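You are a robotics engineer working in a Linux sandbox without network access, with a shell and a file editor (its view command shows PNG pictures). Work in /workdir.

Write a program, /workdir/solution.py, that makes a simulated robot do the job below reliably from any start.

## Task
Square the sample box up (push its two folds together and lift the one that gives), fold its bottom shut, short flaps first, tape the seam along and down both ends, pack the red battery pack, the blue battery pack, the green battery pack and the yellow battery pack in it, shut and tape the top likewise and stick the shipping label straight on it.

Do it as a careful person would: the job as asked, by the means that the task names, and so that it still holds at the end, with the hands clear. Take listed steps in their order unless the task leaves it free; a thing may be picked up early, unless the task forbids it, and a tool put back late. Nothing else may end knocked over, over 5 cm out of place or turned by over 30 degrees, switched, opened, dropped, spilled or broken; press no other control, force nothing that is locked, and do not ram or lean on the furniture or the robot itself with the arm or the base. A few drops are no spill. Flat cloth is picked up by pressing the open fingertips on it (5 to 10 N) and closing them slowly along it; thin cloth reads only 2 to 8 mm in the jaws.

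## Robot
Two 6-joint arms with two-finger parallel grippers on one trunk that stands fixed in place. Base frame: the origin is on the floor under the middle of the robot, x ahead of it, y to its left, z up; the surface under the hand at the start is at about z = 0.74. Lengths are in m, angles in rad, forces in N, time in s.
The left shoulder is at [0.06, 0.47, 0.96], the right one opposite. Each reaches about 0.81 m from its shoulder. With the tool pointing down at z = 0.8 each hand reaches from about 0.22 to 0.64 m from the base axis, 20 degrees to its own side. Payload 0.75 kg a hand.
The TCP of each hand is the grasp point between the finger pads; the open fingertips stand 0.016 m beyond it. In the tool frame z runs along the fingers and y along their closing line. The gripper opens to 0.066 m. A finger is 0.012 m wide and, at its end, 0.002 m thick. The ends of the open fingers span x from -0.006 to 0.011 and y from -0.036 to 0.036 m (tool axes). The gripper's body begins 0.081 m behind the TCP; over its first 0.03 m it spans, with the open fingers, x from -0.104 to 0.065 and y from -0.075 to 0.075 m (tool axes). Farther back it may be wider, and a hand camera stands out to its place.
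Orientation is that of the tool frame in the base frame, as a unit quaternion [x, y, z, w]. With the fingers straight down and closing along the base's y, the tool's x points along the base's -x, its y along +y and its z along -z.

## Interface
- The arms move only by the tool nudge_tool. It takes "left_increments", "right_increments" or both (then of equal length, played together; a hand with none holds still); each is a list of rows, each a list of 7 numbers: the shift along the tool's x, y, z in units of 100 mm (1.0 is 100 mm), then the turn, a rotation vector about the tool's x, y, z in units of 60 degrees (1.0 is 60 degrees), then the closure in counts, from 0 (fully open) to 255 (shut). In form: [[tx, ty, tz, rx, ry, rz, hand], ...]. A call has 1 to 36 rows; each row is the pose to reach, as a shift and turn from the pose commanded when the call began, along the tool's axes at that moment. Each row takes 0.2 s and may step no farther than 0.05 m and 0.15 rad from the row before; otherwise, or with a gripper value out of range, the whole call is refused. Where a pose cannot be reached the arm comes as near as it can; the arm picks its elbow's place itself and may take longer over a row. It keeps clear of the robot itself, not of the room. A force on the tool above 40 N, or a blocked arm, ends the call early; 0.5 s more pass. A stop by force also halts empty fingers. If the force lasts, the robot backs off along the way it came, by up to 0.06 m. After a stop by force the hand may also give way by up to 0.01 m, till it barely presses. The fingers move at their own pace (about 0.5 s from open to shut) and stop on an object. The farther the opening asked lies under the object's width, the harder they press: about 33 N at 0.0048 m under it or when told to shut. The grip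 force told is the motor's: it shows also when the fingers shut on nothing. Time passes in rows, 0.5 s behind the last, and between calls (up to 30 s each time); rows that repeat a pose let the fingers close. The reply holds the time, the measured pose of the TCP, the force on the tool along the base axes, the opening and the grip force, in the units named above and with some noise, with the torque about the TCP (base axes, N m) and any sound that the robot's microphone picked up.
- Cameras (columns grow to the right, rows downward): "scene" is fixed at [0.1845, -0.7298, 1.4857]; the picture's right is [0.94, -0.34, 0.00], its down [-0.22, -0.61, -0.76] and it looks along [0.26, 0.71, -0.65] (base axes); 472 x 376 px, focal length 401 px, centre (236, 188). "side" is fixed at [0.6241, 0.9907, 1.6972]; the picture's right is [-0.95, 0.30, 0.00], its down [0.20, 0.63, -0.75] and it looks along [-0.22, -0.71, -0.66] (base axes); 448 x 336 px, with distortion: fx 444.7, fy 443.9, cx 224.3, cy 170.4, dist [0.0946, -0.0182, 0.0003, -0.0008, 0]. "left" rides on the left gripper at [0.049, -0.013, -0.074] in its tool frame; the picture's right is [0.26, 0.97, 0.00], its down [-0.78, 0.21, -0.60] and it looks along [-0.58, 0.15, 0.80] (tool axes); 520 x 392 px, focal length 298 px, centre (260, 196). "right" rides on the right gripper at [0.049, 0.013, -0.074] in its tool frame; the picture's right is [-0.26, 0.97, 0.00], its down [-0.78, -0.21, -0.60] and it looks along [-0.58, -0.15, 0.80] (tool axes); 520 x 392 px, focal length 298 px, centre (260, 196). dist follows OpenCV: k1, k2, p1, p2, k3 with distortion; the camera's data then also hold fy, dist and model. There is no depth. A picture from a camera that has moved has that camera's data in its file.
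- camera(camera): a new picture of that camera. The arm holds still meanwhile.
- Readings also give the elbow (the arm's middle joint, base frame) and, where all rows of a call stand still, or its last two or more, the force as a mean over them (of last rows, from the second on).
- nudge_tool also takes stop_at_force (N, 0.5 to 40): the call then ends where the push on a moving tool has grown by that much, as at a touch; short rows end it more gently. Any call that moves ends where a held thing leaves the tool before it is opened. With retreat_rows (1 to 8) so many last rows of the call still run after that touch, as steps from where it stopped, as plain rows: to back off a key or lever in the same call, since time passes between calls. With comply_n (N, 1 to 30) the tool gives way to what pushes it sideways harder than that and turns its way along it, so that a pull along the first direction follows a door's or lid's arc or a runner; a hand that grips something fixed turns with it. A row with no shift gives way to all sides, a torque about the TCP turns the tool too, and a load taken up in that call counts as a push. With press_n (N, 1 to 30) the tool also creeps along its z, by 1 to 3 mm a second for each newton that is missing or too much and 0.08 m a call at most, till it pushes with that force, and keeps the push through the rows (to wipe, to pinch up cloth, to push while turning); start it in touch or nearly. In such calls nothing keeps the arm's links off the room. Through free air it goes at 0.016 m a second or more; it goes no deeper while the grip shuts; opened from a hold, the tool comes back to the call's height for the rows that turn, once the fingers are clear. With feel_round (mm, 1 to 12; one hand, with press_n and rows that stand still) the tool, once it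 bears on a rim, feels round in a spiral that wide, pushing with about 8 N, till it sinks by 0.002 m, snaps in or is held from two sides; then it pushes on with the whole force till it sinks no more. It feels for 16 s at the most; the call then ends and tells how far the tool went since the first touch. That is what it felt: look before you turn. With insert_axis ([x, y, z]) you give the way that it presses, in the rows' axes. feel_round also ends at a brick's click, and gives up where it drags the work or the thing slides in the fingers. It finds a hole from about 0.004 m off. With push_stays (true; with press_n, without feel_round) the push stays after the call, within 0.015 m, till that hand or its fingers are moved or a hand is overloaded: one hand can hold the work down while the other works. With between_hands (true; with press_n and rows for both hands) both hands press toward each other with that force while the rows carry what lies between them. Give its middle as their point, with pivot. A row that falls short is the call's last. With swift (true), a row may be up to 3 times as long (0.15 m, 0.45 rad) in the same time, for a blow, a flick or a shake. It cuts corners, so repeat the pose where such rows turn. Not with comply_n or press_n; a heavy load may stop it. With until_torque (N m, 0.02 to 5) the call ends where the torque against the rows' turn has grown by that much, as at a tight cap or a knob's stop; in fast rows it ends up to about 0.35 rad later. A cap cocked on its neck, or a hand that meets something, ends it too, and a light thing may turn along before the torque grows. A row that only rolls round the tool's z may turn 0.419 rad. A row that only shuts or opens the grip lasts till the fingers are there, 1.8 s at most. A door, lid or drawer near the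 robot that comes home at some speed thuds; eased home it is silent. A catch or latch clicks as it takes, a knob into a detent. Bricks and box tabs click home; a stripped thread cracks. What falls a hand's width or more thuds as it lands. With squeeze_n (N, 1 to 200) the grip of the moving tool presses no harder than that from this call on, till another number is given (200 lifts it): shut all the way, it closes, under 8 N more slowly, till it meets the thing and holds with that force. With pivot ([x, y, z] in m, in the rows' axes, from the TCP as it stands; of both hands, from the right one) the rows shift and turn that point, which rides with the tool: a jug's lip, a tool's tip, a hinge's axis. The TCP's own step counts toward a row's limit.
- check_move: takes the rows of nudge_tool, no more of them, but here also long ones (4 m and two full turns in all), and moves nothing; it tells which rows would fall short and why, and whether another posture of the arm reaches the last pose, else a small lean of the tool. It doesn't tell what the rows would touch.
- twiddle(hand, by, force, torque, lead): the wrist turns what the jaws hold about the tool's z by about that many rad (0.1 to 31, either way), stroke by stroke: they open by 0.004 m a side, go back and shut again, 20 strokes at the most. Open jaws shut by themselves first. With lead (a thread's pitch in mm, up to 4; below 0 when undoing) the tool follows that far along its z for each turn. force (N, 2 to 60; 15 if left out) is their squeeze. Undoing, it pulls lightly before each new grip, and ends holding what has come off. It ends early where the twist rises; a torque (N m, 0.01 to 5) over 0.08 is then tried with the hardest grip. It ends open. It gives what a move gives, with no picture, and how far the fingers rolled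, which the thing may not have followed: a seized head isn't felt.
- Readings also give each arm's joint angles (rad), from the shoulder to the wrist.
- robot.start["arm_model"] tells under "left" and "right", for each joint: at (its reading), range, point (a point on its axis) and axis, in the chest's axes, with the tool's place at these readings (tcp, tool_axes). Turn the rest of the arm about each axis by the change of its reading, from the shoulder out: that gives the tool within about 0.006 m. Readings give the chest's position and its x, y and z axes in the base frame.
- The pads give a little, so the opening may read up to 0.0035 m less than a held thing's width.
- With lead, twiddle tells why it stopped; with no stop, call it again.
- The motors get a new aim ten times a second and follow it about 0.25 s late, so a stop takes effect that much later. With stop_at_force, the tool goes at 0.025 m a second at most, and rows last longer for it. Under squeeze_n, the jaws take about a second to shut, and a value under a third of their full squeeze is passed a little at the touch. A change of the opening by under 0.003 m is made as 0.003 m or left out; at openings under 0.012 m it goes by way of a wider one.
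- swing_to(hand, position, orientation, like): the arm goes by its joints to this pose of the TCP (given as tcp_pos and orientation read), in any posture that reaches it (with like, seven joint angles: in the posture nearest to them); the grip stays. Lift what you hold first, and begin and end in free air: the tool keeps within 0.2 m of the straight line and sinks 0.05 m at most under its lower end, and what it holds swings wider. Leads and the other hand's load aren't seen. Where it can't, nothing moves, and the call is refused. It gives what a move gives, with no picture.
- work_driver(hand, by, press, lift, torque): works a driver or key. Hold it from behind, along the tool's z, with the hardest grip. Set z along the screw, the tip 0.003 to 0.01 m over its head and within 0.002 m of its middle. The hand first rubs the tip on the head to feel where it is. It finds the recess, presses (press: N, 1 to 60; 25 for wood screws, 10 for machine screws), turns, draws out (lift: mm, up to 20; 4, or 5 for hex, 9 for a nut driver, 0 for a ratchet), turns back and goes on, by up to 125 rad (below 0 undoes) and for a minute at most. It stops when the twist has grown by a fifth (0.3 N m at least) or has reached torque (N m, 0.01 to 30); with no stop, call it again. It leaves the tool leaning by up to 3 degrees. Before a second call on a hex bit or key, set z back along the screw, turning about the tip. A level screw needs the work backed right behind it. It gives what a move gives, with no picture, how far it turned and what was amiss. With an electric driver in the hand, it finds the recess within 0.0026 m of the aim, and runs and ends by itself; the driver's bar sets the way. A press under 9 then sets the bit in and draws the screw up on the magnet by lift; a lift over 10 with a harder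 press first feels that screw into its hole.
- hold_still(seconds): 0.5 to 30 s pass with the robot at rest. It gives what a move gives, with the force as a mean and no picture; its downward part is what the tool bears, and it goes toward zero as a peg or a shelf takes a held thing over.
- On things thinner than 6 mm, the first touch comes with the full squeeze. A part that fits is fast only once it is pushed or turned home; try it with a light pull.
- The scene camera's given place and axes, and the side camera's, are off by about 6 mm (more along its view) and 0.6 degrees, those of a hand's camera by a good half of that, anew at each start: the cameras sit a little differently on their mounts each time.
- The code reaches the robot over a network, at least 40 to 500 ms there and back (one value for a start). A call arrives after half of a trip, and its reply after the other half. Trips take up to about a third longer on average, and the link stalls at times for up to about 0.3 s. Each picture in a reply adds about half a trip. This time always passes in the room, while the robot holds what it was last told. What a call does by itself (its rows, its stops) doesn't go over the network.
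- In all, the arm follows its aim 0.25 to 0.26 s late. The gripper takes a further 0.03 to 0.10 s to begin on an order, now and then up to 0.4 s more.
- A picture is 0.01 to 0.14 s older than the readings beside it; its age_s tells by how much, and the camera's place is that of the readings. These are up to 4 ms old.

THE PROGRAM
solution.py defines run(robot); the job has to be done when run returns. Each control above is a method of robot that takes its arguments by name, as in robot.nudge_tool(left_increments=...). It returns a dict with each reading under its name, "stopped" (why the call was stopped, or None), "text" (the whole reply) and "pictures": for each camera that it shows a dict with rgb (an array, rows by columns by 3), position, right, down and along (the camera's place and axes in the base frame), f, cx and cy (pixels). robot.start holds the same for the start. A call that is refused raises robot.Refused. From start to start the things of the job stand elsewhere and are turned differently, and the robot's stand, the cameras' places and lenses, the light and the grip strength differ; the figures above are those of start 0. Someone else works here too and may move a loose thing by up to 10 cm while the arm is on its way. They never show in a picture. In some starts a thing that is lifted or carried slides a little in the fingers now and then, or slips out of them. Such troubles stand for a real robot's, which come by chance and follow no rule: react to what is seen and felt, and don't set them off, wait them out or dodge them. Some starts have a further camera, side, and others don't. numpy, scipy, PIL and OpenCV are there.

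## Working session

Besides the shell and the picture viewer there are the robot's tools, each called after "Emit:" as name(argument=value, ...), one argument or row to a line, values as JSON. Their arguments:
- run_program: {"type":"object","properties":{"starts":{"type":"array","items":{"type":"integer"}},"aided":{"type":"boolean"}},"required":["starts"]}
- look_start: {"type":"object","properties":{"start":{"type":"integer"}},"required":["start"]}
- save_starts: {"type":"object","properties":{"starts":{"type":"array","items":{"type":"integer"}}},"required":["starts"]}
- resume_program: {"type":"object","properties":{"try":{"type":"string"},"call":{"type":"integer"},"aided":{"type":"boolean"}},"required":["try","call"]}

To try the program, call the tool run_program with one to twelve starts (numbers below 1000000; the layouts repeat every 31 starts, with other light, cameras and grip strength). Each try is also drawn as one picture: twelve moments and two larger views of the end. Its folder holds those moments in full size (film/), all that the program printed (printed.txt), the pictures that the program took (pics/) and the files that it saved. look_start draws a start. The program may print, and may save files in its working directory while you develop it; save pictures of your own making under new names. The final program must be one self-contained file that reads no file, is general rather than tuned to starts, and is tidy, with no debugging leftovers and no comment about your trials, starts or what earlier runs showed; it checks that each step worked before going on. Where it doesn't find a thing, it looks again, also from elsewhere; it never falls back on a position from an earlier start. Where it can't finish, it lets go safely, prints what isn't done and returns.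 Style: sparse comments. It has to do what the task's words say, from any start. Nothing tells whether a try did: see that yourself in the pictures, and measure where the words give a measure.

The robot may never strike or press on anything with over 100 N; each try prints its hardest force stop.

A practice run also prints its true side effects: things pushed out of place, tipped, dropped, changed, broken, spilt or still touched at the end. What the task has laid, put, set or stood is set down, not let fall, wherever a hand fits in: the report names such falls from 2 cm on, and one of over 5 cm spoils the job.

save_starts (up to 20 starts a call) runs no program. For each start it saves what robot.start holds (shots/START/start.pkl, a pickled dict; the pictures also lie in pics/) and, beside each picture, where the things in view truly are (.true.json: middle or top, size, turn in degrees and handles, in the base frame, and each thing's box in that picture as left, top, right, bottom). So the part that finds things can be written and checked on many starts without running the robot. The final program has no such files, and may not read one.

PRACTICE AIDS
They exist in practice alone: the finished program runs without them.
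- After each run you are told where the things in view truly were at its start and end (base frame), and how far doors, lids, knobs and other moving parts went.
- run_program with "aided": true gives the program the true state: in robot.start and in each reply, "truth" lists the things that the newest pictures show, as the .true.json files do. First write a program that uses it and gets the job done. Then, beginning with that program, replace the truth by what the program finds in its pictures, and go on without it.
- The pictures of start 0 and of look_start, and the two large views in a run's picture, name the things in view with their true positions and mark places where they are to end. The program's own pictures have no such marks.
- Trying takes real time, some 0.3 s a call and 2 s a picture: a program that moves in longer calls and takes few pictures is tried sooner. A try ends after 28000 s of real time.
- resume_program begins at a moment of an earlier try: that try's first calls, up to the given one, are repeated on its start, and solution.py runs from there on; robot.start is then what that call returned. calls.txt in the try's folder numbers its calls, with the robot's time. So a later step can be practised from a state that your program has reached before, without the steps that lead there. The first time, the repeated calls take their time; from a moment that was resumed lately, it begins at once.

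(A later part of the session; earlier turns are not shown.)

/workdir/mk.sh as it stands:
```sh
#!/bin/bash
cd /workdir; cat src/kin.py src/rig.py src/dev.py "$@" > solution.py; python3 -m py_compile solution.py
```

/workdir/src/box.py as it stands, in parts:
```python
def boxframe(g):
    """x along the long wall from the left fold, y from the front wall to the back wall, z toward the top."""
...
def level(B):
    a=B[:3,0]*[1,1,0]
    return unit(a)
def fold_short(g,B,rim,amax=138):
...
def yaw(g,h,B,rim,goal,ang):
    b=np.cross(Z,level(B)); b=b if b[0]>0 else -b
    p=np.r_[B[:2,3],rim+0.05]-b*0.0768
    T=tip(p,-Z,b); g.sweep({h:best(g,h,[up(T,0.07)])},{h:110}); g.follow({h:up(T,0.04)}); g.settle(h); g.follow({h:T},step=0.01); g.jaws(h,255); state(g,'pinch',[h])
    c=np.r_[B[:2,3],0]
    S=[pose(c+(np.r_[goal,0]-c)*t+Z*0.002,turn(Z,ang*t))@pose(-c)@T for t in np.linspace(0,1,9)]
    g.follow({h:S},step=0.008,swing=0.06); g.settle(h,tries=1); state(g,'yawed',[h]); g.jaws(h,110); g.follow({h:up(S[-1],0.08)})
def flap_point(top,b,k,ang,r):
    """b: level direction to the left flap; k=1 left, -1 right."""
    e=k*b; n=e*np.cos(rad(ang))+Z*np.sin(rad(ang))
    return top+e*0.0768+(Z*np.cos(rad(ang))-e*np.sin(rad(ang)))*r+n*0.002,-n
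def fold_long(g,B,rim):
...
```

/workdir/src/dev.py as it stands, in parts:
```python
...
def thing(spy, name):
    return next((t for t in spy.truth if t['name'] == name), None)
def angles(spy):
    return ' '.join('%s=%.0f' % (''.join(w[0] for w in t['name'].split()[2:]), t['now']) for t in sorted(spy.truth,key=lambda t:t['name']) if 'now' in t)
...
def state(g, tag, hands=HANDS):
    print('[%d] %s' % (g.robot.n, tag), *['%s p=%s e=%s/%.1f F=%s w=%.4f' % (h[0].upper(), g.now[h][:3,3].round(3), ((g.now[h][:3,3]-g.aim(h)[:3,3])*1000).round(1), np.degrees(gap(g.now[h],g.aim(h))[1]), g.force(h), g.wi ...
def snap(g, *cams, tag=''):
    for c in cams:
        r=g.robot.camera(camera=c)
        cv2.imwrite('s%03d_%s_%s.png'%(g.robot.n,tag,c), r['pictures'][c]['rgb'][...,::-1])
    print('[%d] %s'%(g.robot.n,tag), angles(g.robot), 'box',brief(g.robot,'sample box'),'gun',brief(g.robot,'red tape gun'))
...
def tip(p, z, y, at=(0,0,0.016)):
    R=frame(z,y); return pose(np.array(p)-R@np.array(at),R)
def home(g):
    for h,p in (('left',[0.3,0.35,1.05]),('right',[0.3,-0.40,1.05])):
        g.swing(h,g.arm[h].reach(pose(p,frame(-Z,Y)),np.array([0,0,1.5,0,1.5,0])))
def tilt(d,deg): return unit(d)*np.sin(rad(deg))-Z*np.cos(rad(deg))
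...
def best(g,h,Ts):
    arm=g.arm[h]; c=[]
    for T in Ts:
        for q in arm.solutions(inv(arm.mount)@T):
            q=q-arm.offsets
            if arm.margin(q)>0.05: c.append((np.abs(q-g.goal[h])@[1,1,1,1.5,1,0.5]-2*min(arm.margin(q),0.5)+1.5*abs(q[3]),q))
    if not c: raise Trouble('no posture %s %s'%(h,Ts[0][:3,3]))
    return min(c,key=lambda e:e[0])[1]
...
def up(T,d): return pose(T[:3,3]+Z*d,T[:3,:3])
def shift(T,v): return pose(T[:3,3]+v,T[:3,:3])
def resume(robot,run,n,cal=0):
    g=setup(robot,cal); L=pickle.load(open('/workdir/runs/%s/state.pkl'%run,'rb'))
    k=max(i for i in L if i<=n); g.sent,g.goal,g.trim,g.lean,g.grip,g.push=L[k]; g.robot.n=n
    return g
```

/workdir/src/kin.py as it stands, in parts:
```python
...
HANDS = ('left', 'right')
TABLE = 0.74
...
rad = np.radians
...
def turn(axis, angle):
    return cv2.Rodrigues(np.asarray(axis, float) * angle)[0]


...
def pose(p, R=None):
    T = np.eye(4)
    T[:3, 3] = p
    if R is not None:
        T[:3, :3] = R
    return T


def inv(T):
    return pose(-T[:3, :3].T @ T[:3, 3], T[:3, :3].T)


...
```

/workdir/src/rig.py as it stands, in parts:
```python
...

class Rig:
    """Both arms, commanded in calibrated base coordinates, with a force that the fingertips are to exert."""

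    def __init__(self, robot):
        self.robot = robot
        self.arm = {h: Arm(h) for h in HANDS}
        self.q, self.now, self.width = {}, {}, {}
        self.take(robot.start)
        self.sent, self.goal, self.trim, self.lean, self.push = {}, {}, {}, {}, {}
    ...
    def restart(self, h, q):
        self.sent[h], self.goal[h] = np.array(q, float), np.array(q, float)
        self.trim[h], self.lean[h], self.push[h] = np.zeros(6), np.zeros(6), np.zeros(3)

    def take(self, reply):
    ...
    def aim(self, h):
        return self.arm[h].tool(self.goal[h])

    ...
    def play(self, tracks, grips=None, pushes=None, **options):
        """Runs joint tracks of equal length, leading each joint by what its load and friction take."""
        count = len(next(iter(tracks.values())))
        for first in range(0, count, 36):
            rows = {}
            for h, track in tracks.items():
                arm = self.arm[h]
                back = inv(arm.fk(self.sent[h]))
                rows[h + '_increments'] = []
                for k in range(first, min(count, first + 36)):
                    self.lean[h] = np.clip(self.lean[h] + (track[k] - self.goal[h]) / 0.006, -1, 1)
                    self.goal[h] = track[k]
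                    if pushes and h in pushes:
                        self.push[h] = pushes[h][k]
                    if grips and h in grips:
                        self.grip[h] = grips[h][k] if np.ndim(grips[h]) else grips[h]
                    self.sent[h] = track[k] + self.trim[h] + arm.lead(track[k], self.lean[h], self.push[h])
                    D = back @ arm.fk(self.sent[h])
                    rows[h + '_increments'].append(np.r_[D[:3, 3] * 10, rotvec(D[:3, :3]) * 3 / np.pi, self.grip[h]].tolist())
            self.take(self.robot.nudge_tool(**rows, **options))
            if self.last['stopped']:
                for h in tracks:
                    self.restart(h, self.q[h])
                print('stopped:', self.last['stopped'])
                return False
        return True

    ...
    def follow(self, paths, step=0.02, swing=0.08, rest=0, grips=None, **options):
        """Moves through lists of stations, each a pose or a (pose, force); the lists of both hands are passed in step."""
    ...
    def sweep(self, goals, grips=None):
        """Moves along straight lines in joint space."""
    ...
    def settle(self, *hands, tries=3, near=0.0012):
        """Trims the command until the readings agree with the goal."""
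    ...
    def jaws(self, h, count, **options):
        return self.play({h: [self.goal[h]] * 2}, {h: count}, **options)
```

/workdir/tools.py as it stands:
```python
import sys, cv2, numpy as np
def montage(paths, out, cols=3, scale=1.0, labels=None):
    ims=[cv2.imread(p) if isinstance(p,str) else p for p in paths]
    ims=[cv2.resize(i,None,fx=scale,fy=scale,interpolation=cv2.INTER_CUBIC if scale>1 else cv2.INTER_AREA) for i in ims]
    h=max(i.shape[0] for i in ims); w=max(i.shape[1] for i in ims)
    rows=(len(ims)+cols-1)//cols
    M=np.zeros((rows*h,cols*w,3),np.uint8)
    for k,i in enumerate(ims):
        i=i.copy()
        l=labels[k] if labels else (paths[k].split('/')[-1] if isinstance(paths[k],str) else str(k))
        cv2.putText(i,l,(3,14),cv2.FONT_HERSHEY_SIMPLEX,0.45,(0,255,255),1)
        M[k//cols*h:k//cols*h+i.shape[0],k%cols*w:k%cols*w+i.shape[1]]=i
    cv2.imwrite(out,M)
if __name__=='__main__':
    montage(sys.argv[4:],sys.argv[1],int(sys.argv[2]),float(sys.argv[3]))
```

```bash
cd /workdir; cat src/box.py src/e12.py src/e10.py
```

```text
def boxframe(g):
    """x along the long wall from the left fold, y from the front wall to the back wall, z toward the top."""
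    T={t['name'][11:]:t for t in g.robot.truth if t['name'].startswith('sample box ')}
    P=[];Q=[]
    loc={'left wall':(-.1118,0,0),'right wall':(.1118,0,0),'back wall':(0,.0768,0)}
    for k,v in loc.items():
        if k in T: P.append(v); Q.append(T[k]['centre'])
    t=thing(g.robot,'sample box')
    if t: P.append((0,-.0768,0)); Q.append(t['centre'])
    for e,sg in (('top',1),('bottom',-1)):
        for k,v in (('left',(-.1118,0,.0418)),('right',(.1118,0,.0418)),('front',(0,-.0768,.0455)),('back',(0,.0768,.0455))):
            if k+' '+e+' flap' in T: P.append(np.array(v)*[1,1,sg]); Q.append(T[k+' '+e+' flap']['pivot'])
    P=np.array(P)*[1,1,-1]; Q=np.array(Q)
    R=Rot.align_vectors(Q-Q.mean(0),P-P.mean(0))[0].as_matrix(); p=Q.mean(0)-R@P.mean(0)
    res=np.abs(P@R.T+p-Q).max()
    print('box',p.round(4),'x',R[:,0].round(2),'bottom',R[:,2].round(2),'res %.4f n=%d'%(res,len(P)))
    return pose(p,R)
def tumble(g,B,n,half,goal,lift,alpha=40,squeeze=7):
    """n: the level direction from the box to the left hand. The box tips away from the robot."""
    u=np.cross(n,Z); d=unit(u-Z); c=B[:3,3]
    G={h:tip(c+k*n*half,-k*n*np.cos(rad(alpha))+d*np.sin(rad(alpha)),-k*np.cross(d,n),(0.003,0,0.016)) for h,k in zip(HANDS,(1,-1))}
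    K=dict(zip(HANDS,(1,-1)))
    Q={h:best(g,h,[shift(G[h],K[h]*n*0.04+Z*0.1),shift(G[h],K[h]*n*0.04+Z*0.1)@FLIP]) for h in HANDS}
    g.sweep(Q,{h:0 for h in HANDS}); print(Q)
    for h in HANDS:
        R=g.aim(h)[:3,:3]; side=np.sign(R[:,0]@-n*K[h]); print(h,'camera inward' if side>0 else 'mount inward')
        G[h]=tip(c+K[h]*n*half,R[:,2],R[:,1],(0.009 if side>0 else -0.003,0,0.016))
    g.follow({h:shift(G[h],K[h]*n*0.012) for h in HANDS}); g.settle(*HANDS,near=0.002)
    g.follow({h:[G[h],(G[h],-K[h]*n*squeeze)] for h in HANDS},step=0.005); state(g,'squeezed')
    def at(p,a): 
        M=pose(p,turn(n,a))@pose(-c)
        return {h:(M@G[h],-K[h]*n*squeeze) for h in HANDS}
    hi=np.r_[c[:2],lift]; hi2=np.r_[goal[:2],lift]
    S=[at(hi,0)]+[at(hi+(hi2-hi)*t,t*np.pi/2) for t in np.arange(1,7)/6]+[at(goal+Z*0.012,np.pi/2)]
    g.follow({h:[s[h] for s in S] for h in HANDS},step=0.012,swing=0.07); g.settle(*HANDS,tries=1); state(g,'turned'); snap(g,'side',tag='turned')
    E=at(goal,np.pi/2); g.follow(E,step=0.004); state(g,'down')
    g.follow({h:[E[h][0],shift(E[h][0],K[h]*n*0.015),shift(E[h][0],K[h]*n*0.05+Z*0.1)] for h in HANDS},step=0.012)
def level(B):
    a=B[:3,0]*[1,1,0]
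    return unit(a)
def fold_short(g,B,rim,amax=138):
    a=level(B); a=a if a[1]<0 else -a; top=np.r_[B[:2,3],rim-0.0037]
    def P(k,ang,r=0.055,t=22):
        e=k*a; p=top+e*0.1118+(Z*np.cos(rad(ang))-e*np.sin(rad(ang)))*r+(e*np.cos(rad(ang))+Z*np.sin(rad(ang)))*0.002
        return tip(p,tilt(-e,t),-a,(0.003,0,0.016)), -(e*np.cos(rad(ang))+Z*np.sin(rad(ang)))*2.5
    K={'left':-1,'right':1}
    g.sweep({h:shift(P(K[h],0)[0],K[h]*a*0.03+Z*0.06) for h in HANDS},{h:255 for h in HANDS})
    g.follow({h:shift(P(K[h],0)[0],K[h]*a*0.01) for h in HANDS}); g.settle(*HANDS,near=0.002)
    g.follow({h:[P(K[h],x) for x in np.linspace(5,amax,12)] for h in HANDS},step=0.008,rest=2); state(g,'short'); print(angles(g.robot))
    g.follow({h:[P(K[h],110)[0],up(P(K[h],110)[0],0.13)] for h in HANDS},step=0.01)
def yaw(g,h,B,rim,goal,ang):
    b=np.cross(Z,level(B)); b=b if b[0]>0 else -b
    p=np.r_[B[:2,3],rim+0.05]-b*0.0768
    T=tip(p,-Z,b); g.sweep({h:best(g,h,[up(T,0.07)])},{h:110}); g.follow({h:up(T,0.04)}); g.settle(h); g.follow({h:T},step=0.01); g.jaws(h,255); state(g,'pinch',[h])
    c=np.r_[B[:2,3],0]
    S=[pose(c+(np.r_[goal,0]-c)*t+Z*0.002,turn(Z,ang*t))@pose(-c)@T for t in np.linspace(0,1,9)]
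    g.follow({h:S},step=0.008,swing=0.06); g.settle(h,tries=1); state(g,'yawed',[h]); g.jaws(h,110); g.follow({h:up(S[-1],0.08)})
def flap_point(top,b,k,ang,r):
    """b: level direction to the left flap; k=1 left, -1 right."""
    e=k*b; n=e*np.cos(rad(ang))+Z*np.sin(rad(ang))
    return top+e*0.0768+(Z*np.cos(rad(ang))-e*np.sin(rad(ang)))*r+n*0.002,-n
def fold_long(g,B,rim):
    a=level(B); a=a if a[0]>0 else -a; b=np.cross(Z,a); top=np.r_[B[:2,3],rim]
    def R(ang,f=3.5):
        p,n=flap_point(top+a*0.05,b,-1,ang,0.052); return tip(p,tilt(b,30),b,(0.003,0,0.016)),n*f
    def L(ang,f=3.5):
        p,n=flap_point(top-a*0.04,b,1,ang,0.0535); return tip(p,tilt(a-b,35),a+b,(0.007,0.033,0.016)),n*f
    g.sweep({'right':shift(R(0)[0],-b*0.03+Z*0.05),'left':best(g,'left',[shift(L(0)[0],b*0.015+Z*0.07)])},{'left':0,'right':255})
    g.follow({'right':shift(R(0)[0],-b*0.01),'left':shift(L(0)[0],b*0.01)}); g.settle(*HANDS,near=0.002)
    g.follow({'right':[R(x) for x in np.linspace(5,90,9)],'left':[L(x) for x in np.linspace(5,60,9)]},step=0.008); state(g,'long'); snap(g,'side',tag='long')
    g.follow({'left':[L(70),L(80),L(90),L(90,8)]},step=0.008); state(g,'long'); print(angles(g.robot))
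    g.follow({'right':[R(90)[0],shift(R(90)[0],Z*0.1-b*0.06)],'left':[L(90,11)]*2}); state(g,'held'); snap(g,'side','left',tag='held')
def main(robot):
    g=resume(robot,'016_start0',177); snap(g,'side','scene',tag='a'); B=boxframe(g); rim=TABLE+0.166
    fold_short(g,B,rim); home(g); snap(g,'side','scene',tag='short'); B=boxframe(g)
    yaw(g,'right',B,rim,[0.40,-0.06],rad(86)); home(g); snap(g,'side','scene',tag='yawed'); B=boxframe(g)
    t=thing(g.robot,'red tape gun')
    fold_long(g,B,rim)
    G=pose([0.44,-0.45,TABLE],turn(Z,rad(6))); h='right'
    T=G@tip([-0.052,-0.017,0.009],-Z,Y,(0.003,0,0.016))
    g.sweep({h:best(g,h,[up(T,0.15)])},{h:60}); g.follow({h:up(T,0.06)}); g.settle(h); g.follow({h:T},step=0.01); g.settle(h); g.jaws(h,255); state(g,'gun',[h]); snap(g,'right','side',tag='gun')
    pickle.dump((B,inv(g.now[h])@G),open('gun.pkl','wb'))
    g.follow({h:up(T,0.08)},step=0.008); state(g,'lifted',[h]); g.take(g.robot.hold_still(seconds=2));  state(g,'lifted',[h]); print(g.last['right_wrist_torque']); snap(g,'right','side',tag='lifted'); print(thing(g.robot,'red tape gun'))
def drag(g,h,p,d0,q,d1):
    y0=natural(d0); y1=natural(d1)
    g.sweep({h:tip(p+Z*0.07,-Z,y0)},{h:0}); g.follow({h:tip(p+Z*0.02,-Z,y0)}); g.settle(h)
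    g.follow({h:[tip(p+Z*0.012,-Z,y0),(tip(p+Z*0.012,-Z,y0),-7*Z)]},step=0.005); state(g,'press',[h])
    F=-7*Z+3*unit(q-p)
    g.follow({h:[(tip(p+Z*0.012,-Z,y0),F),(tip(q+Z*0.012,-Z,y1),F)]},step=0.01); state(g,'drag',[h])
    g.follow({h:[tip(q+Z*0.012,-Z,y1),tip(q+Z*0.1,-Z,y1)]})
def main(robot):
    g=setup(robot,0); g.robot.n=98; home(g); snap(g,'side',tag='ready')
    c,s,u=boxpose(g)
    drag(g,'right',c+s*0.075,s,np.array([0.42,-0.04-0.075,0.74]),-Y)
    g.sweep({'right':tip([0.4,-0.35,0.95],-Z,Y)}); snap(g,'side',tag='dragged')
    c,s,u=boxpose(g); print(c)
    def L(d,z): return tip(c+s*(d-0.11)+Z*z,tilt(s,35),-s,(0.003,-0.001,0.016))
    def fold(th): return c+s*(0.11+0.15*np.cos(rad(th)))+Z*(0.0036+0.15*np.sin(rad(th)))
    def R(p,t=20): return tip(p,tilt(-s,t),-s,(0.003,-0.033,0.016))
    def diag(th): return unit(c-0.11*s+Z*0.0036-fold(th))
    p0=fold(2)-Z*0.0005
    g.sweep({'left':L(-0.005,0.08),'right':R(p0+s*0.01+Z*0.07)},{'left':255,'right':0})
    g.follow({'left':L(-0.005,0.008),'right':R(p0+s*0.01+Z*0.004)},step=0.01); g.settle(*HANDS)
    g.follow({'left':[L(-0.005,0),(L(-0.005,0),-4*Z)],'right':[R(p0+s*0.006)]*2},step=0.004); g.settle('right'); state(g,'down')
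    c=c-s*0.004; p0=p0-s*0.004
    g.follow({'left':[(L(-0.001,0),-4*Z),(L(-0.001,0),-4*Z+12*s)],'right':[R(p0),(R(p0),-15*s)]},step=0.004); state(g,'push'); print(angles(g.robot))
    snap(g,'left','right',tag='poke')
    for th,F in ((6,15),(12,14),(25,8)):
        g.follow({'left':(L(-0.001,0),-4*Z+(F-3)*s),'right':(R(fold(th)),F*diag(th))},step=0.004); state(g,'lift',['right']); print(angles(g.robot),brief(g.robot,'sample box'))
    if thing(g.robot,'sample box left wall')['now']<8: return
    g.follow({'left':[(L(-0.001,0),-4*Z)]*4,'right':[(R(fold(th)),4*diag(th)) for th in (40,55,70,80)]},step=0.01); state(g,'up'); snap(g,'side','scene',tag='80')
    def top(th,lift=0): return tip(fold(th)-s*0.063+Z*(0.0036+lift),tilt(-s,7),-s,(0.003,0.033,0.016))
    g.follow({'right':[(top(82),-2*s),(top(82),-s-5*Z)]},step=0.005); state(g,'top',['right']); snap(g,'right',tag='top')
    g.follow({'left':[L(-0.002,0.002),L(-0.05,0.05),L(-0.13,0.2)]}); snap(g,'side',tag='free')
    for th,F in ((95,5),(110,3),(125,1),(140,0)):
        g.follow({'right':[(top(th-7),-F*Z-s),(top(th),-F*Z)]},step=0.01); state(g,'over',['right']); print(angles(g.robot),brief(g.robot,'sample box'))
    snap(g,'side','scene',tag='140')
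    g.follow({'right':[top(125,0.002),top(110,0.005),top(100,0.015),top(100,0.08)]},step=0.008)
    g.sweep({'right':tip([0.4,-0.35,1.0],-Z,Y)}); snap(g,'side','scene',tag='rest')
```

```bash
cd /workdir; ls runs/017_start0; python3 tools.py v/a.png 2 1.6 runs/017_start0/s19*_yawed_side.png runs/017_start0/s20*_long_side.png runs/017_start0/s2*_held_side.png runs/017_start0/s2*_held_left.png; cat runs/017_start0/printed.txt | cut -c1-260
```

```text
calls.txt
film
film.png
gun.pkl
log.pkl
pics
printed.txt
s178_a_side.png
s179_a_scene.png
s186_short_side.png
s187_short_scene.png
s199_yawed_side.png
s200_yawed_scene.png
s204_long_side.png
s207_held_side.png
s208_held_left.png
s216_gun_right.png
s217_gun_side.png
s220_lifted_right.png
s221_lifted_side.png
solution.py
state.pkl
[179] a fbf=0 lbf=68 lw=92 rbf=67 rtf=-0 rw=92 box ([0.324, -0.045, 0.861], -88.0, 90) gun ([0.44, -0.45, 0.769], 6.0, 0)
box [ 0.4009 -0.0409  0.8612] x [ 0.04 -1.    0.  ] bottom [0. 0. 1.] res 0.0011 n=7
[182] short L p=[0.4   0.036 0.882] e=[-0.6 -2.8  4.3]/0.9 F=[ 3.  -5.6  4.4] w=0.0000 R p=[ 0.406 -0.117  0.879] e=[-1.2  3.   1.6]/0.4 F=[0.6 3.6 8.7] w=0.0000
bbf=2 bw=89 fbf=0 lbf=133 ltf=0 lw=91 rbf=134 rtf=-0 rw=91
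[187] short fbf=0 lbf=74 lw=91 rbf=74 rtf=-0 rw=91 box ([0.325, -0.045, 0.861], -88.0, 90) gun ([0.44, -0.45, 0.769], 6.0, 0)
box [ 0.4019 -0.0414  0.8612] x [ 0.04 -1.    0.  ] bottom [0. 0. 1.] res 0.0008 n=7
[192] pinch R p=[ 0.325 -0.044  0.976] e=[-0.2  0.2  3.9]/0.6 F=[0.5 0.  0.8] w=0.0024
[194] yawed R p=[ 0.396 -0.135  0.976] e=[-1.9  2.2  2.2]/0.4 F=[-3.8 -2.   4.1] w=0.0024
[200] yawed bbf=1 bw=92 fbf=-1 ftf=1 lbf=74 lw=88 rbf=74 box ([0.395, -0.134, 0.861], -2.0, 90) gun ([0.44, -0.45, 0.769], 6.0, 0)
box [ 0.4    -0.0577  0.8612] x [ 1.   -0.05 -0.  ] bottom [0. 0. 1.] res 0.0022 n=8
[203] long L p=[ 0.349 -0.033  0.976] e=[14.4 11.4 24.5]/4.5 F=[-10.9  22.1  21. ] w=0.0660 R p=[ 0.496 -0.146  0.924] e=[ 44.5 -53.3   1.9]/6.3 F=[  5.5 -18.8  11.5] w=0.0000
[204] long bbf=11 btf=-7 bw=90 fbf=6 ftf=8 lbf=75 lw=90 rbf=75 rtf=-0 rw=90 box ([0.444, -0.148, 0.861], 16.0, 90) gun None
   [205] stopped in row 6 (left hand): the force on the tool passed its limit at 40 N (the readings are from after the stop); the commanded pose is now the measured one
stopped: stopped in row 6 (left hand): the force on the tool passed its limit at 40 N (the readings are from after the stop); the commanded pose is now the measured one
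[205] long L p=[ 0.352 -0.04   0.976] e=[0. 0. 0.]/0.0 F=[-2.3  3.1  3.8] w=0.0660 R p=[ 0.498 -0.154  0.923] e=[ 46.8 -60.8   1.2]/6.8 F=[-1.6 -2.5  2.4] w=0.0000
bbf=11 btf=-2 bw=90 fbf=2 ftf=13 lbf=75 lw=90 rbf=75 rtf=-0 rw=90
[206] held L p=[ 0.33  -0.047  0.914] e=[ -4.1   4.9 -11.2]/1.8 F=[ 0.  -0.7  1. ] w=0.0660 R p=[ 0.487 -0.208  1.036] e=[ 38.1 -55.1  13.7]/7.1 F=[-0.9  0.9 -1.3] w=0.0000
[208] held bbf=0 btf=-10 bw=92 fbf=1 ftf=0 lbf=74 ltf=-1 lw=88 rbf=74 rw=88 box ([0.455, -0.19, 0.861], 13.0, 90) gun None
   [214] stopped in row 6 (right hand): the force on the tool passed its limit at 50 N (the readings are from after the stop); the commanded pose is now the measured one
stopped: stopped in row 6 (right hand): the force on the tool passed its limit at 50 N (the readings are from after the stop); the commanded pose is now the measured one
[215] gun R p=[ 0.399 -0.496  0.804] e=[-1.8 -0.1  0.1]/0.7 F=[ 1.4 -0.6 -0.8] w=0.0000
[217] gun bbf=0 btf=-10 bw=92 fbf=1 lbf=74 ltf=-1 lw=88 rbf=74 box ([0.455, -0.19, 0.861], 13.0, 90) gun ([0.447, -0.457, 0.769], 9.0, 0)
[218] lifted R p=[ 0.395 -0.473  0.848] e=[ 1.9 -1.3  2.9]/0.5 F=[-0.9  0.4 -1.8] w=0.0000
[219] lifted R p=[ 0.396 -0.473  0.849] e=[ 2.5 -1.   3.7]/0.6 F=[-0.1 -0.3 -1.9] w=0.0000
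[0.0, -0.02, 0.04]
[221] lifted bbf=0 btf=-10 bw=92 fbf=1 lbf=74 ltf=-1 lw=88 rbf=74 box ([0.455, -0.19, 0.861], 13.0, 90) gun ([0.447, -0.457, 0.769], 9.0, 0)
{'name': 'red tape gun', 'centre': [0.447, -0.457, 0.769], 'size': [0.307, 0.125, 0.058], 'yaw': 9.0, 'tilt': 0, 'foot_top_z': [0.74, 0.798], 'handles': [[0.357, -0.489, 0.769]]}
```

View /workdir/v/a.png

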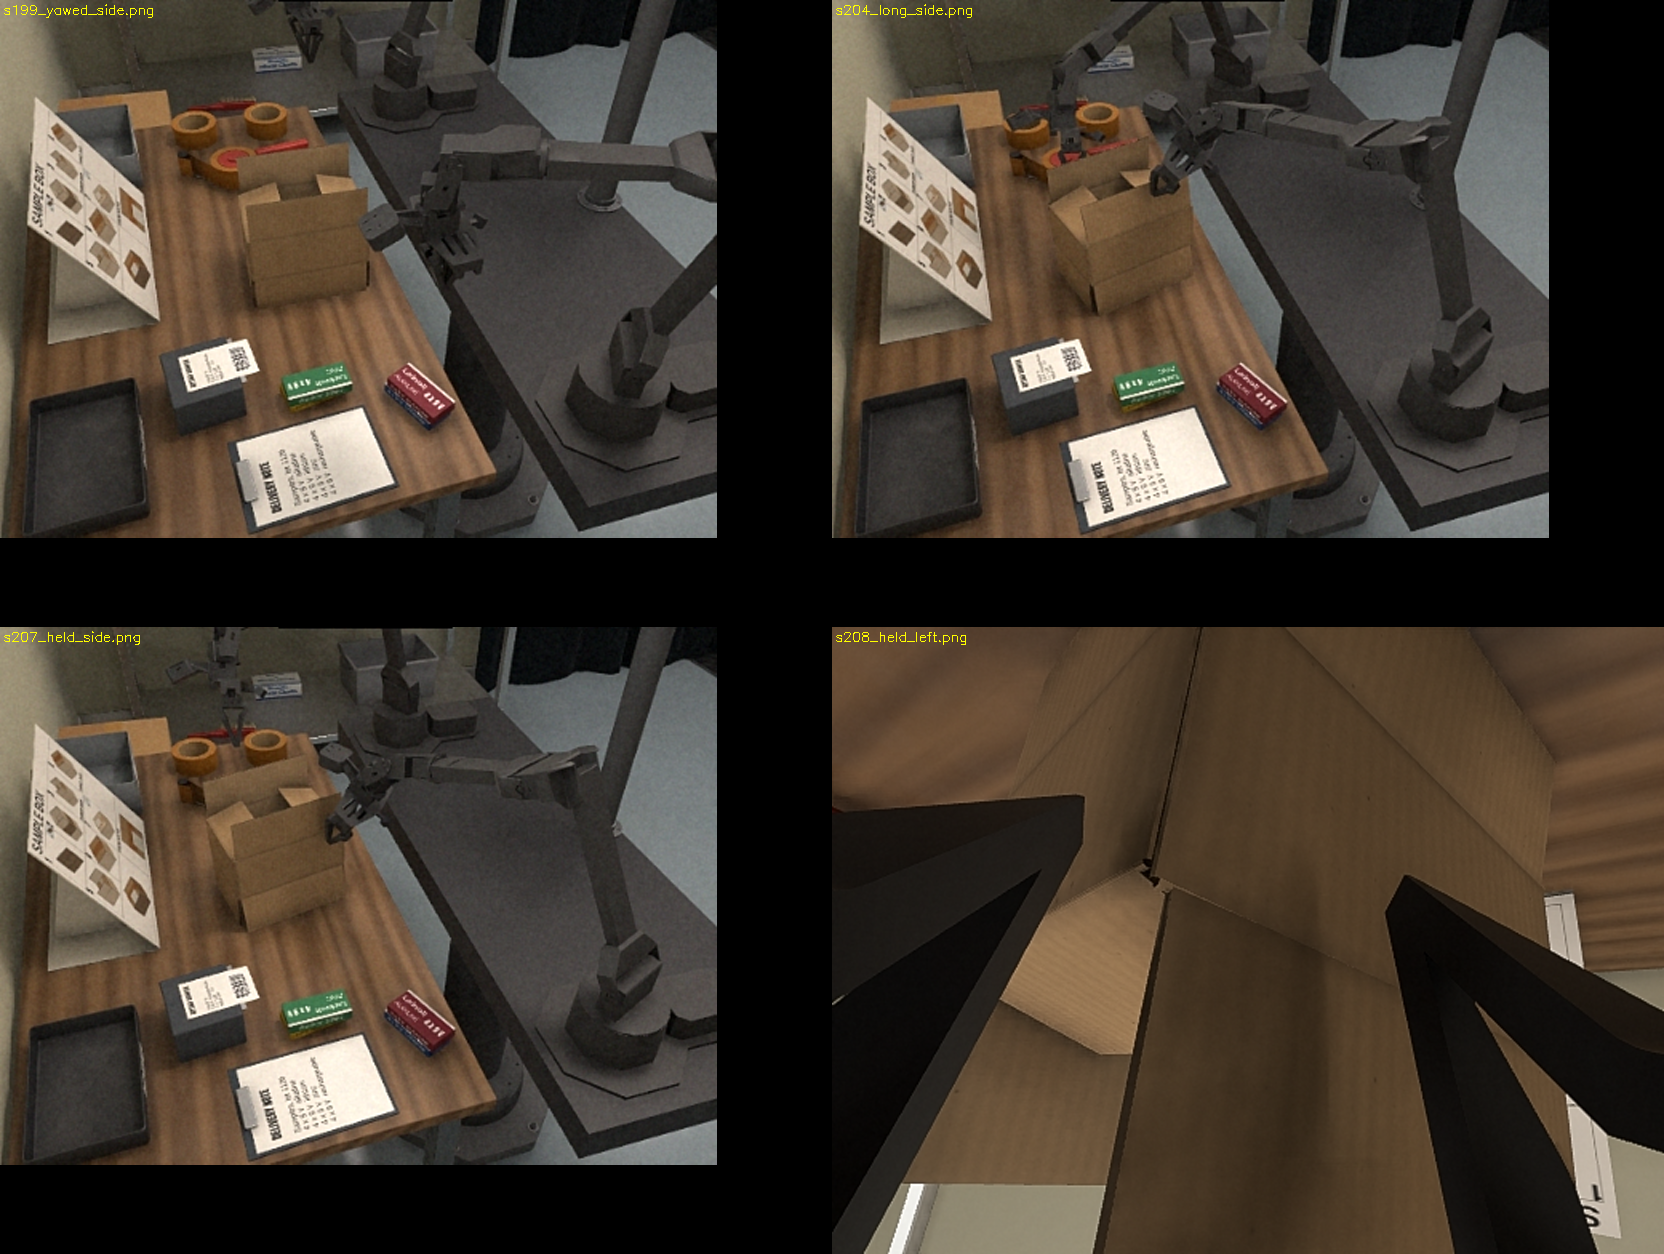

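```bash
cd /workdir; python3 - <<'E'
import re
s=open('src/rig.py').read()
s=s.replace("""                for h in tracks:
                    self.restart(h, self.q[h])
                print('stopped:', self.last['stopped'])
                return False""","""                for h in HANDS:
                    self.restart(h, self.q[h])
                raise Stopped(self.last['stopped'])""")
s=s.replace("""class Rig:""","""class Stopped(Trouble):
    pass


class Rig:""")
open('src/rig.py','w').write(s)
s=open('src/box.py').read()
i=s.index('def fold_short'); j=s.index('def yaw')
s=s[:i]+'''def fold_short(g,B,rim,amax=150,hold=0,start=0):
    a=level(B); a=a if a[1]<0 else -a; top=np.r_[B[:2,3],rim-0.0037]
    def P(k,ang):
        r=np.interp(ang,[60,130],[0.055,0.042]); t=np.interp(ang,[95,145],[20,4])
        e=k*a; n=e*np.cos(rad(ang))+Z*np.sin(rad(ang)); p=top+e*0.1118+(Z*np.cos(rad(ang))-e*np.sin(rad(ang)))*r+n*0.003
        return tip(p,tilt(-e,t),-a,(0.003,0,0.016)), -n*0.16/r
    K={'left':-1,'right':1}
    g.sweep({h:shift(P(K[h],start)[0],K[h]*a*0.03+Z*0.06) for h in HANDS},{h:255 for h in HANDS})
    g.follow({h:shift(P(K[h],start)[0],K[h]*a*0.01) for h in HANDS}); g.settle(*HANDS,near=0.002)
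    g.follow({h:[P(K[h],x) for x in np.linspace(start+5,amax,14)] for h in HANDS},step=0.008,rest=2); state(g,'short'); print(angles(g.robot))
    if hold: g.take(g.robot.hold_still(seconds=hold)); print(angles(g.robot))
    g.follow({h:[P(K[h],125)[0],P(K[h],100)[0],up(P(K[h],90)[0],0.13)] for h in HANDS},step=0.01)
'''+s[j:]
i=s.index('def fold_long')
s=s[:i]+'''def fold_long(g,B,rim):
    a=level(B); a=a if a[0]>0 else -a; b=np.cross(Z,a); top=np.r_[B[:2,3],rim]
    def P(k,ang):
        p,n=flap_point(top,b,k,ang,0.055); return tip(p,tilt(-k*b,30),b,(0.003,0,0.016)),n*4.5*min(1,ang/50+0.2)
    K={'left':1,'right':-1}
    g.sweep({h:shift(P(K[h],0)[0],K[h]*b*0.03+Z*0.06) for h in HANDS},{h:255 for h in HANDS})
    g.follow({h:shift(P(K[h],0)[0],K[h]*b*0.01) for h in HANDS}); g.settle(*HANDS,near=0.002)
    for x in (15,30,45,60):
        g.follow({h:[P(K[h],x-7),P(K[h],x)] for h in HANDS},step=0.008); state(g,'long'); print(angles(g.robot))
    return P,K
'''
open('src/box.py','w').write(s)
E
cat > src/e13.py <<'E'
def main(robot):
    g=resume(robot,'017_start0',187); snap(g,'side','scene',tag='a'); B=boxframe(g); rim=TABLE+0.166
    fold_short(g,B,rim,134,hold=20,start=60); snap(g,'side',tag='134 held')
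    fold_short(g,B,rim,144,start=60); snap(g,'side',tag='144')
    fold_short(g,B,rim,152,start=60); home(g); snap(g,'side','scene',tag='152')
E
./mk.sh src/box.py src/e13.py
```

```text
(no output)
```

Emit:
resume_program(
  try="017_start0",
  call=187,
  aided=true,
)

```text
start 0: the program ran to its end; ended at 419 s after 24 calls; force stops 0; side effects: none; picture: runs/018_start0/film.png
truly, at the start (base frame, m): sample box middle [0.406, -0.097, 0.742], turned -71.0 degrees; battery pack middle [0.334, 0.134, 0.75], turned 167.0 degrees; sample box inside top [0.368, -0.11, 0.818], turned -71.0 degrees; battery pack middle [0.301, 0.311, 0.75], turned -67.0 degrees; battery pack middle [0.473, 0.112, 0.75], turned 18.0 degrees; battery pack middle [0.46, 0.237, 0.75], turned 10.0 degrees; shipping label middle [0.607, 0.198, 0.815], turned -85.0 degrees; sample box left bottom flap middle [0.319, -0.09, 0.748], turned to 0.0 degrees (shut 90.0, open 0.0); sample box front bottom flap middle [0.327, -0.124, 0.742], turned to 0.0 degrees (shut 90.0, open 0.0); sample box left wall middle [0.395, -0.064, 0.748], turned to 2.0 degrees (shut 90.0, open 0.0); sample box left top flap middle [0.47, -0.038, 0.748], turned to 0.0 degrees (shut 90.0, open 0.0); clipboard middle [0.5, 0.375, 0.746], turned -88.0 degrees; sample box back bottom flap middle [0.375, -0.266, 0.751], turned to 0.0 degrees (shut 90.0, open 0.0); sample box front top flap middle [0.485, -0.07, 0.742], turned to 0.0 degrees (shut 90.0, open 0.0); sample box back wall middle [0.454, -0.239, 0.751], turned to 178.0 degrees (shut 90.0, open 0.0); label feeder middle [0.633, 0.2, 0.777], turned -85.0 degrees
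truly, at the end (base frame, m): sample box middle [0.326, -0.044, 0.861], turned -88.0 degrees; battery pack middle [0.299, 0.316, 0.77], turned 113.0 degrees; sample box inside top [0.403, -0.041, 0.901], turned -88.0 degrees; battery pack middle [0.301, 0.311, 0.75], turned -67.0 degrees; battery pack middle [0.457, 0.247, 0.77], turned 1.0 degrees; battery pack middle [0.459, 0.238, 0.75], turned 9.0 degrees; shipping label middle [0.607, 0.198, 0.815], turned -85.0 degrees; red tape gun middle [0.44, -0.45, 0.769], turned 6.0 degrees; sample box right wall middle [0.407, -0.153, 0.861], turned to 89.6 degrees (shut 90.0, open 0.0); sample box right bottom flap middle [0.406, -0.115, 0.904], turned to 88.4 degrees (shut 90.0, open 0.0); sample box left wall middle [0.399, 0.071, 0.861], turned to 89.6 degrees (shut 90.0, open 0.0); sample box left bottom flap middle [0.4, 0.032, 0.905], turned to 87.4 degrees (shut 90.0, open 0.0); sample box front bottom flap middle [0.326, -0.044, 0.945], turned to 0.1 degrees (shut 90.0, open 0.0); clipboard middle [0.5, 0.375, 0.746], turned -88.0 degrees; spare tape roll middle [0.36, -0.635, 0.764], turned 90.0 degrees; sample box right top flap middle [0.407, -0.153, 0.782], turned to -0.0 degrees (shut 90.0, open 0.0)
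truly, parts that move: sample box left bottom flap turns from 90 (shut) to 0 (open) degrees: 0 at the start, 0 to 148.3 on the way, 87.4 at the end; sample box front bottom flap turns from 90 (shut) to 0 (open) degrees: 0 at the start, 0 to 0.1 on the way, 0.1 at the end; sample box left wall turns from 90 (shut) to 0 (open) degrees: 2 at the start, 2 to 91.7 on the way, 89.6 at the end; sample box left top flap turns from 90 (shut) to 0 (open) degrees: 0 at the start, 0 to 0 on the way, 0 at the end; sample box back bottom flap turns from 90 (shut) to 0 (open) degrees: 0 at the start, 0 to 1.8 on the way, 1.4 at the end; sample box front top flap turns from 90 (shut) to 0 (open) degrees: 0 at the start, 0 to 1.3 on the way, 1.3 at the end; sample box back wall turns from 90 (shut) to 0 (open) degrees: 178 at the start, 88.3 to 178 on the way, 90.4 at the end; sample box right wall turns from 90 (shut) to 0 (open) degrees: 91.7 at the start, 89.6 to 91.7 on the way, 89.6 at the end
[189] a fbf=0 lbf=74 lw=91 rbf=74 rtf=-0 rw=91 box ([0.325, -0.045, 0.861], -88.0, 90) gun ([0.44, -0.45, 0.769], 6.0, 0)
box [ 0.4019 -0.0414  0.8612] x [ 0.04 -1.    0.  ] bottom [0. 0. 1.] res 0.0008 n=7
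[192] short L p=[0.402 0.04  0.89 ] e=[ 0.2  0.2 -1.3]/0.4 F=[-1.6  0.1  3. ] w=0.0000 R p=[ 0.408 -0.124  0.89 ] e=[ 0.  -1.3 -1.3]/0.4 F=[-2.3  0.7  3.1] w=0.0000
bbf=1 bw=89 fbf=0 lbf=135 ltf=0 lw=91 rbf=134 rtf=-0 rw=91
bbf=1 bw=89 fbf=0 lbf=136 ltf=0 lw=91 rbf=134 rtf=-0 rw=91
[195] 134 held bbf=1 bw=90 fbf=0 lbf=82 ltf=0 lw=90 rbf=81 rtf=-0 rw=90 box ([0.326, -0.044, 0.861], -88.0, 90) gun None
[198] short L p=[0.402 0.046 0.885] e=[ 0.6  1.5 -1.3]/0.4 F=[-2.9  0.2  2.3] w=0.0000 R p=[ 0.409 -0.131  0.884] e=[ 0.5 -3.9 -2.2]/0.5 F=[-3.8 -0.5  2.2] w=0.0000
bbf=1 bw=90 fbf=0 lbf=147 ltf=0 lw=90 rbf=149 rtf=-0 rw=90
[200] 144 bbf=1 bw=90 fbf=0 lbf=86 ltf=0 lw=90 rbf=85 rtf=-0 rw=90 box ([0.327, -0.044, 0.861], -88.0, 90) gun None
[206] short L p=[0.404 0.049 0.887] e=[ 3.  -0.1  4.8]/0.7 F=[ 3.1 -6.7  1.8] w=0.0000 R p=[ 0.408 -0.133  0.883] e=[-0.6 -1.4  0.2]/0.5 F=[2.1 4.7 1.9] w=0.0000
bbf=1 bw=90 fbf=0 lbf=148 ltf=0 lw=90 rbf=152 rtf=-0 rw=90
[211] 152 fbf=0 lbf=87 lw=90 rbf=88 rtf=-0 rw=90 box ([0.326, -0.044, 0.861], -88.0, 90) gun ([0.44, -0.45, 0.769], 6.0, 0)
```

```bash
cd /workdir; cat > src/e14.py <<'E'
def main(robot):
    g=resume(robot,'018_start0',211); snap(g,'side','scene',tag='a'); B=boxframe(g); rim=TABLE+0.166
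    yaw(g,'right',B,rim,[0.40,-0.05],rad(88)); home(g); snap(g,'side','scene',tag='yawed'); B=boxframe(g)
    P,K=fold_long(g,B,rim)
    g.follow({h:[P(K[h],x) for x in (70,80,90,96)] for h in HANDS},step=0.008); state(g,'long'); snap(g,'side',tag='shut')
    g.take(g.robot.hold_still(seconds=25)); print(angles(g.robot))
    g.follow({h:[P(K[h],x)[0] for x in (80,60,45,30,15)] for h in HANDS},step=0.008); snap(g,'side',tag='free')
    for k in range(3):
        g.take(g.robot.hold_still(seconds=10)); snap(g,'side',tag='wait')
E
./mk.sh src/box.py src/e14.py
```

```text
(no output)
```

Emit:
resume_program(
  try="018_start0",
  call=211,
  aided=true,
)

```text
start 0: the program ran to its end; ended at 533 s after 36 calls; force stops 0; side effects: none; picture: runs/019_start0/film.png
truly, at the start (base frame, m): sample box middle [0.406, -0.097, 0.742], turned -71.0 degrees; battery pack middle [0.334, 0.134, 0.75], turned 167.0 degrees; sample box inside top [0.368, -0.11, 0.818], turned -71.0 degrees; battery pack middle [0.301, 0.311, 0.75], turned -67.0 degrees; battery pack middle [0.473, 0.112, 0.75], turned 18.0 degrees; battery pack middle [0.46, 0.237, 0.75], turned 10.0 degrees; shipping label middle [0.607, 0.198, 0.815], turned -85.0 degrees; sample box left bottom flap middle [0.319, -0.09, 0.748], turned to 0.0 degrees (shut 90.0, open 0.0); sample box front bottom flap middle [0.327, -0.124, 0.742], turned to 0.0 degrees (shut 90.0, open 0.0); sample box left wall middle [0.395, -0.064, 0.748], turned to 2.0 degrees (shut 90.0, open 0.0); sample box left top flap middle [0.47, -0.038, 0.748], turned to 0.0 degrees (shut 90.0, open 0.0); clipboard middle [0.5, 0.375, 0.746], turned -88.0 degrees; sample box back bottom flap middle [0.375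, -0.266, 0.751], turned to 0.0 degrees (shut 90.0, open 0.0); sample box front top flap middle [0.485, -0.07, 0.742], turned to 0.0 degrees (shut 90.0, open 0.0); sample box back wall middle [0.454, -0.239, 0.751], turned to 178.0 degrees (shut 90.0, open 0.0); label feeder middle [0.633, 0.2, 0.777], turned -85.0 degrees
truly, at the end (base frame, m): sample box middle [0.399, -0.125, 0.861], turned -1.0 degrees; battery pack middle [0.299, 0.316, 0.77], turned 113.0 degrees; sample box inside top [0.4, -0.048, 0.901], turned -1.0 degrees; battery pack middle [0.301, 0.311, 0.75], turned -67.0 degrees; battery pack middle [0.457, 0.247, 0.77], turned 1.0 degrees; battery pack middle [0.459, 0.238, 0.75], turned 9.0 degrees; shipping label middle [0.607, 0.198, 0.815], turned -85.0 degrees; sample box front bottom flap middle [0.399, -0.094, 0.93], turned to 53.3 degrees (shut 90.0, open 0.0); sample box back bottom flap middle [0.407, -0.002, 0.93], turned to 53.3 degrees (shut 90.0, open 0.0); sample box back wall middle [0.408, 0.029, 0.861], turned to 92.6 degrees (shut 90.0, open 0.0); sample box left bottom flap middle [0.329, -0.048, 0.904], turned to 89.3 degrees (shut 90.0, open 0.0); sample box right bottom flap middle [0.477, -0.048, 0.904], turned to 89.3 degrees (shut 90.0, open 0.0); sample box left wall middle [0.291, -0.046, 0.861], turned to 87.4 degrees (shut 90.0, open 0.0); sample box right wall middle [0.515, -0.05, 0.861], turned to 87.4 degrees (shut 90.0, open 0.0); sample box front top flap middle [0.399, -0.125, 0.778], turned to -0.4 degrees (shut 90.0, open 0.0); sample box back top flap middle [0.408, 0.028, 0.778], turned to 1.4 degrees (shut 90.0, open 0.0)
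truly, parts that move: sample box left bottom flap turns from 90 (shut) to 0 (open) degrees: 0 at the start, 0 to 148.3 on the way, 89.3 at the end; sample box front bottom flap turns from 90 (shut) to 0 (open) degrees: 0 at the start, -0.7 to 90.3 on the way, 53.3 at the end; sample box left wall turns from 90 (shut) to 0 (open) degrees: 2 at the start, 2 to 90.9 on the way, 87.4 at the end; sample box left top flap turns from 90 (shut) to 0 (open) degrees: 0 at the start, 0 to 0 on the way, 0 at the end; sample box back bottom flap turns from 90 (shut) to 0 (open) degrees: 0 at the start, 0 to 90.3 on the way, 53.3 at the end; sample box front top flap turns from 90 (shut) to 0 (open) degrees: 0 at the start, -0.7 to 1.3 on the way, -0.4 at the end; sample box back wall turns from 90 (shut) to 0 (open) degrees: 178 at the start, 89.1 to 178 on the way, 92.6 at the end; sample box right wall turns from 90 (shut) to 0 (open) degrees: 90.9 at the start, 87.4 to 90.9 on the way, 87.4 at the end
[213] a fbf=0 lbf=87 lw=90 rbf=88 rtf=-0 rw=90 box ([0.326, -0.044, 0.861], -88.0, 90) gun ([0.44, -0.45, 0.769], 6.0, 0)
box [ 0.4029 -0.0411  0.8612] x [ 0.04 -1.    0.  ] bottom [0. 0. 1.] res 0.0005 n=7
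[219] pinch R p=[ 0.327 -0.045  0.975] e=[ 0.7 -0.8  3.4]/0.5 F=[1.4 3.5 2.4] w=0.0024
[221] yawed R p=[ 0.401 -0.128  0.976] e=[ 1.3 -0.8  1.6]/0.3 F=[-3.4 -1.1  2.9] w=0.0024
[227] yawed bbf=1 bw=93 fbf=-1 ftf=1 lbf=87 lw=87 rbf=88 box ([0.399, -0.127, 0.861], 0.0, 90) gun ([0.44, -0.45, 0.769], 6.0, 0)
box [ 0.4023 -0.0507  0.8612] x [ 1.   -0.02 -0.  ] bottom [0. 0. 1.] res 0.0022 n=8
[233] long L p=[0.411 0.026 0.98 ] e=[3.8 4.3 6.8]/1.1 F=[-3.3  7.9  0.5] w=0.0000 R p=[ 0.407 -0.128  0.971] e=[ 3.7 -4.6 -2.2]/0.8 F=[-2.7 -6.5  1.3] w=0.0000
bbf=12 btf=0 bw=92 fbf=10 ftf=1 lbf=88 lw=88 rbf=88 rtf=-0 rw=88
[234] long L p=[0.412 0.013 0.976] e=[5.7 4.4 7.2]/1.1 F=[-3.   8.2  2.1] w=0.0000 R p=[ 0.41  -0.116  0.967] e=[ 6.  -5.9 -1.3]/1.0 F=[-2.9 -8.7  3.1] w=0.0000
bbf=26 btf=1 bw=92 fbf=23 ftf=1 lbf=88 lw=88 rbf=88 rtf=-0 rw=88
[235] long L p=[ 0.412 -0.     0.968] e=[5.6 3.4 7.7]/1.1 F=[-0.9  7.4  2.8] w=0.0000 R p=[ 0.41  -0.103  0.96 ] e=[ 6.1 -5.1 -0.3]/0.8 F=[-2.3 -6.3  5.2] w=0.0000
bbf=40 btf=1 bw=92 fbf=40 ftf=1 lbf=88 lw=88 rbf=88 rtf=-0 rw=88
[236] long L p=[ 0.412 -0.011  0.957] e=[5.6 2.1 8.4]/1.2 F=[-2.5  7.3  3.6] w=0.0000 R p=[ 0.41  -0.093  0.95 ] e=[ 5.6 -4.3  0.5]/0.9 F=[-0.8 -6.2  4.9] w=0.0000
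bbf=54 btf=1 bw=92 fbf=55 ftf=1 lbf=89 lw=88 rbf=89 rtf=-0 rw=88
[237] long L p=[ 0.411 -0.02   0.924] e=[4.9 0.7 8.1]/1.3 F=[ 3.  -2.5  5.6] w=0.0000 R p=[ 0.409 -0.082  0.92 ] e=[ 4.8 -1.1  4.4]/1.1 F=[2.2 0.6 9.6] w=0.0000
[238] shut bbf=90 btf=2 bw=92 fbf=90 ftf=-1 lbf=90 lw=88 rbf=90 rtf=-0 rw=88 box ([0.403, -0.124, 0.861], -1.0, 90) gun None
bbf=90 btf=2 bw=92 fbf=90 ftf=-1 lbf=90 lw=88 rbf=90 rtf=-0 rw=88
[241] free bbf=53 btf=1 bw=93 fbf=53 ftf=-0 lbf=89 ltf=0 lw=87 rbf=89 rw=87 box ([0.399, -0.125, 0.861], -1.0, 90) gun None
[243] wait bbf=53 btf=1 bw=93 fbf=53 ftf=-0 lbf=89 ltf=0 lw=87 rbf=89 rw=87 box ([0.399, -0.125, 0.861], -1.0, 90) gun None
[245] wait bbf=53 btf=1 bw=93 fbf=53 ftf=-0 lbf=89 ltf=0 lw=87 rbf=89 rw=87 box ([0.399, -0.125, 0.861], -1.0, 90) gun None
[247] wait bbf=53 btf=1 bw=93 fbf=53 ftf=-0 lbf=89 ltf=0 lw=87 rbf=89 rw=87 box ([0.399, -0.125, 0.861], -1.0, 90) gun None
```

```bash
cd /workdir; cat >> src/box.py <<'E'
def straddle(top,a,d,z,t=40):
    b=np.cross(Z,a)
    return tip(top+a*d+Z*z,tilt(a,t),b,(-0.003,0,0.016))
E
cat > src/e15.py <<'E'
def main(robot):
    g=resume(robot,'019_start0',247); rim=TABLE+0.166
    g.follow({'left':shift(g.aim('left'),[0,0.05,0.08]),'right':shift(g.aim('right'),[0,-0.08,0.08])})
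    snap(g,'side','scene',tag='a'); B=boxframe(g)
    a=level(B); a=a if a[0]>0 else -a; b=np.cross(Z,a); top=np.r_[B[:2,3],rim]
    S=lambda z: straddle(top,a,0.0,z)
    g.sweep({'right':tip([0.35,-0.42,1.0],-Z,Y)})
    q=best(g,'left',[S(0.08)]); print(q); g.sweep({'left':q},{'left':0}); g.follow({'left':S(0.06)}); g.settle('left')
    for t in (5,30,90):
        g.follow({'left':[S(0.04),(S(0.0),-10*Z),(S(0),-14*Z)]},step=0.008); state(g,'held',['left']); print(angles(g.robot))
        t0=time.time()
        while t>0: g.take(g.robot.hold_still(seconds=min(t,30))); t-=30
        print(time.time()-t0); snap(g,'side',tag='held')
        g.follow({'left':[S(0.01),S(0.06)]},step=0.008); snap(g,'side',tag='free')
    g.follow({'left':[S(0.04),(S(0.0),-10*Z),(S(0),-14*Z)]},step=0.008)
    G=pose([0.44,-0.45,TABLE],turn(Z,rad(6))); h='right'
    T=G@tip([-0.052,-0.017,0.009],-Z,Y,(0.003,0,0.016))
    g.sweep({h:best(g,h,[up(T,0.15)])},{h:60}); g.follow({h:up(T,0.06)}); g.settle(h); snap(g,'right',tag='pre'); g.follow({h:T},step=0.01); g.settle(h); g.jaws(h,255); state(g,'gun',[h]); snap(g,'right','side',tag='gun')
    pickle.dump((B,inv(g.now[h])@G),open('gun.pkl','wb'))
    g.follow({h:up(T,0.08)},step=0.008); state(g,'lifted',[h]); g.take(g.robot.hold_still(seconds=2));  state(g,'lifted',[h]); print(g.last['right_wrist_torque']); snap(g,'right','side',tag='lifted'); print(thing(g.robot,'red tape gun'))
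E
./mk.sh src/box.py src/e15.py
```

```text
(no output)
```

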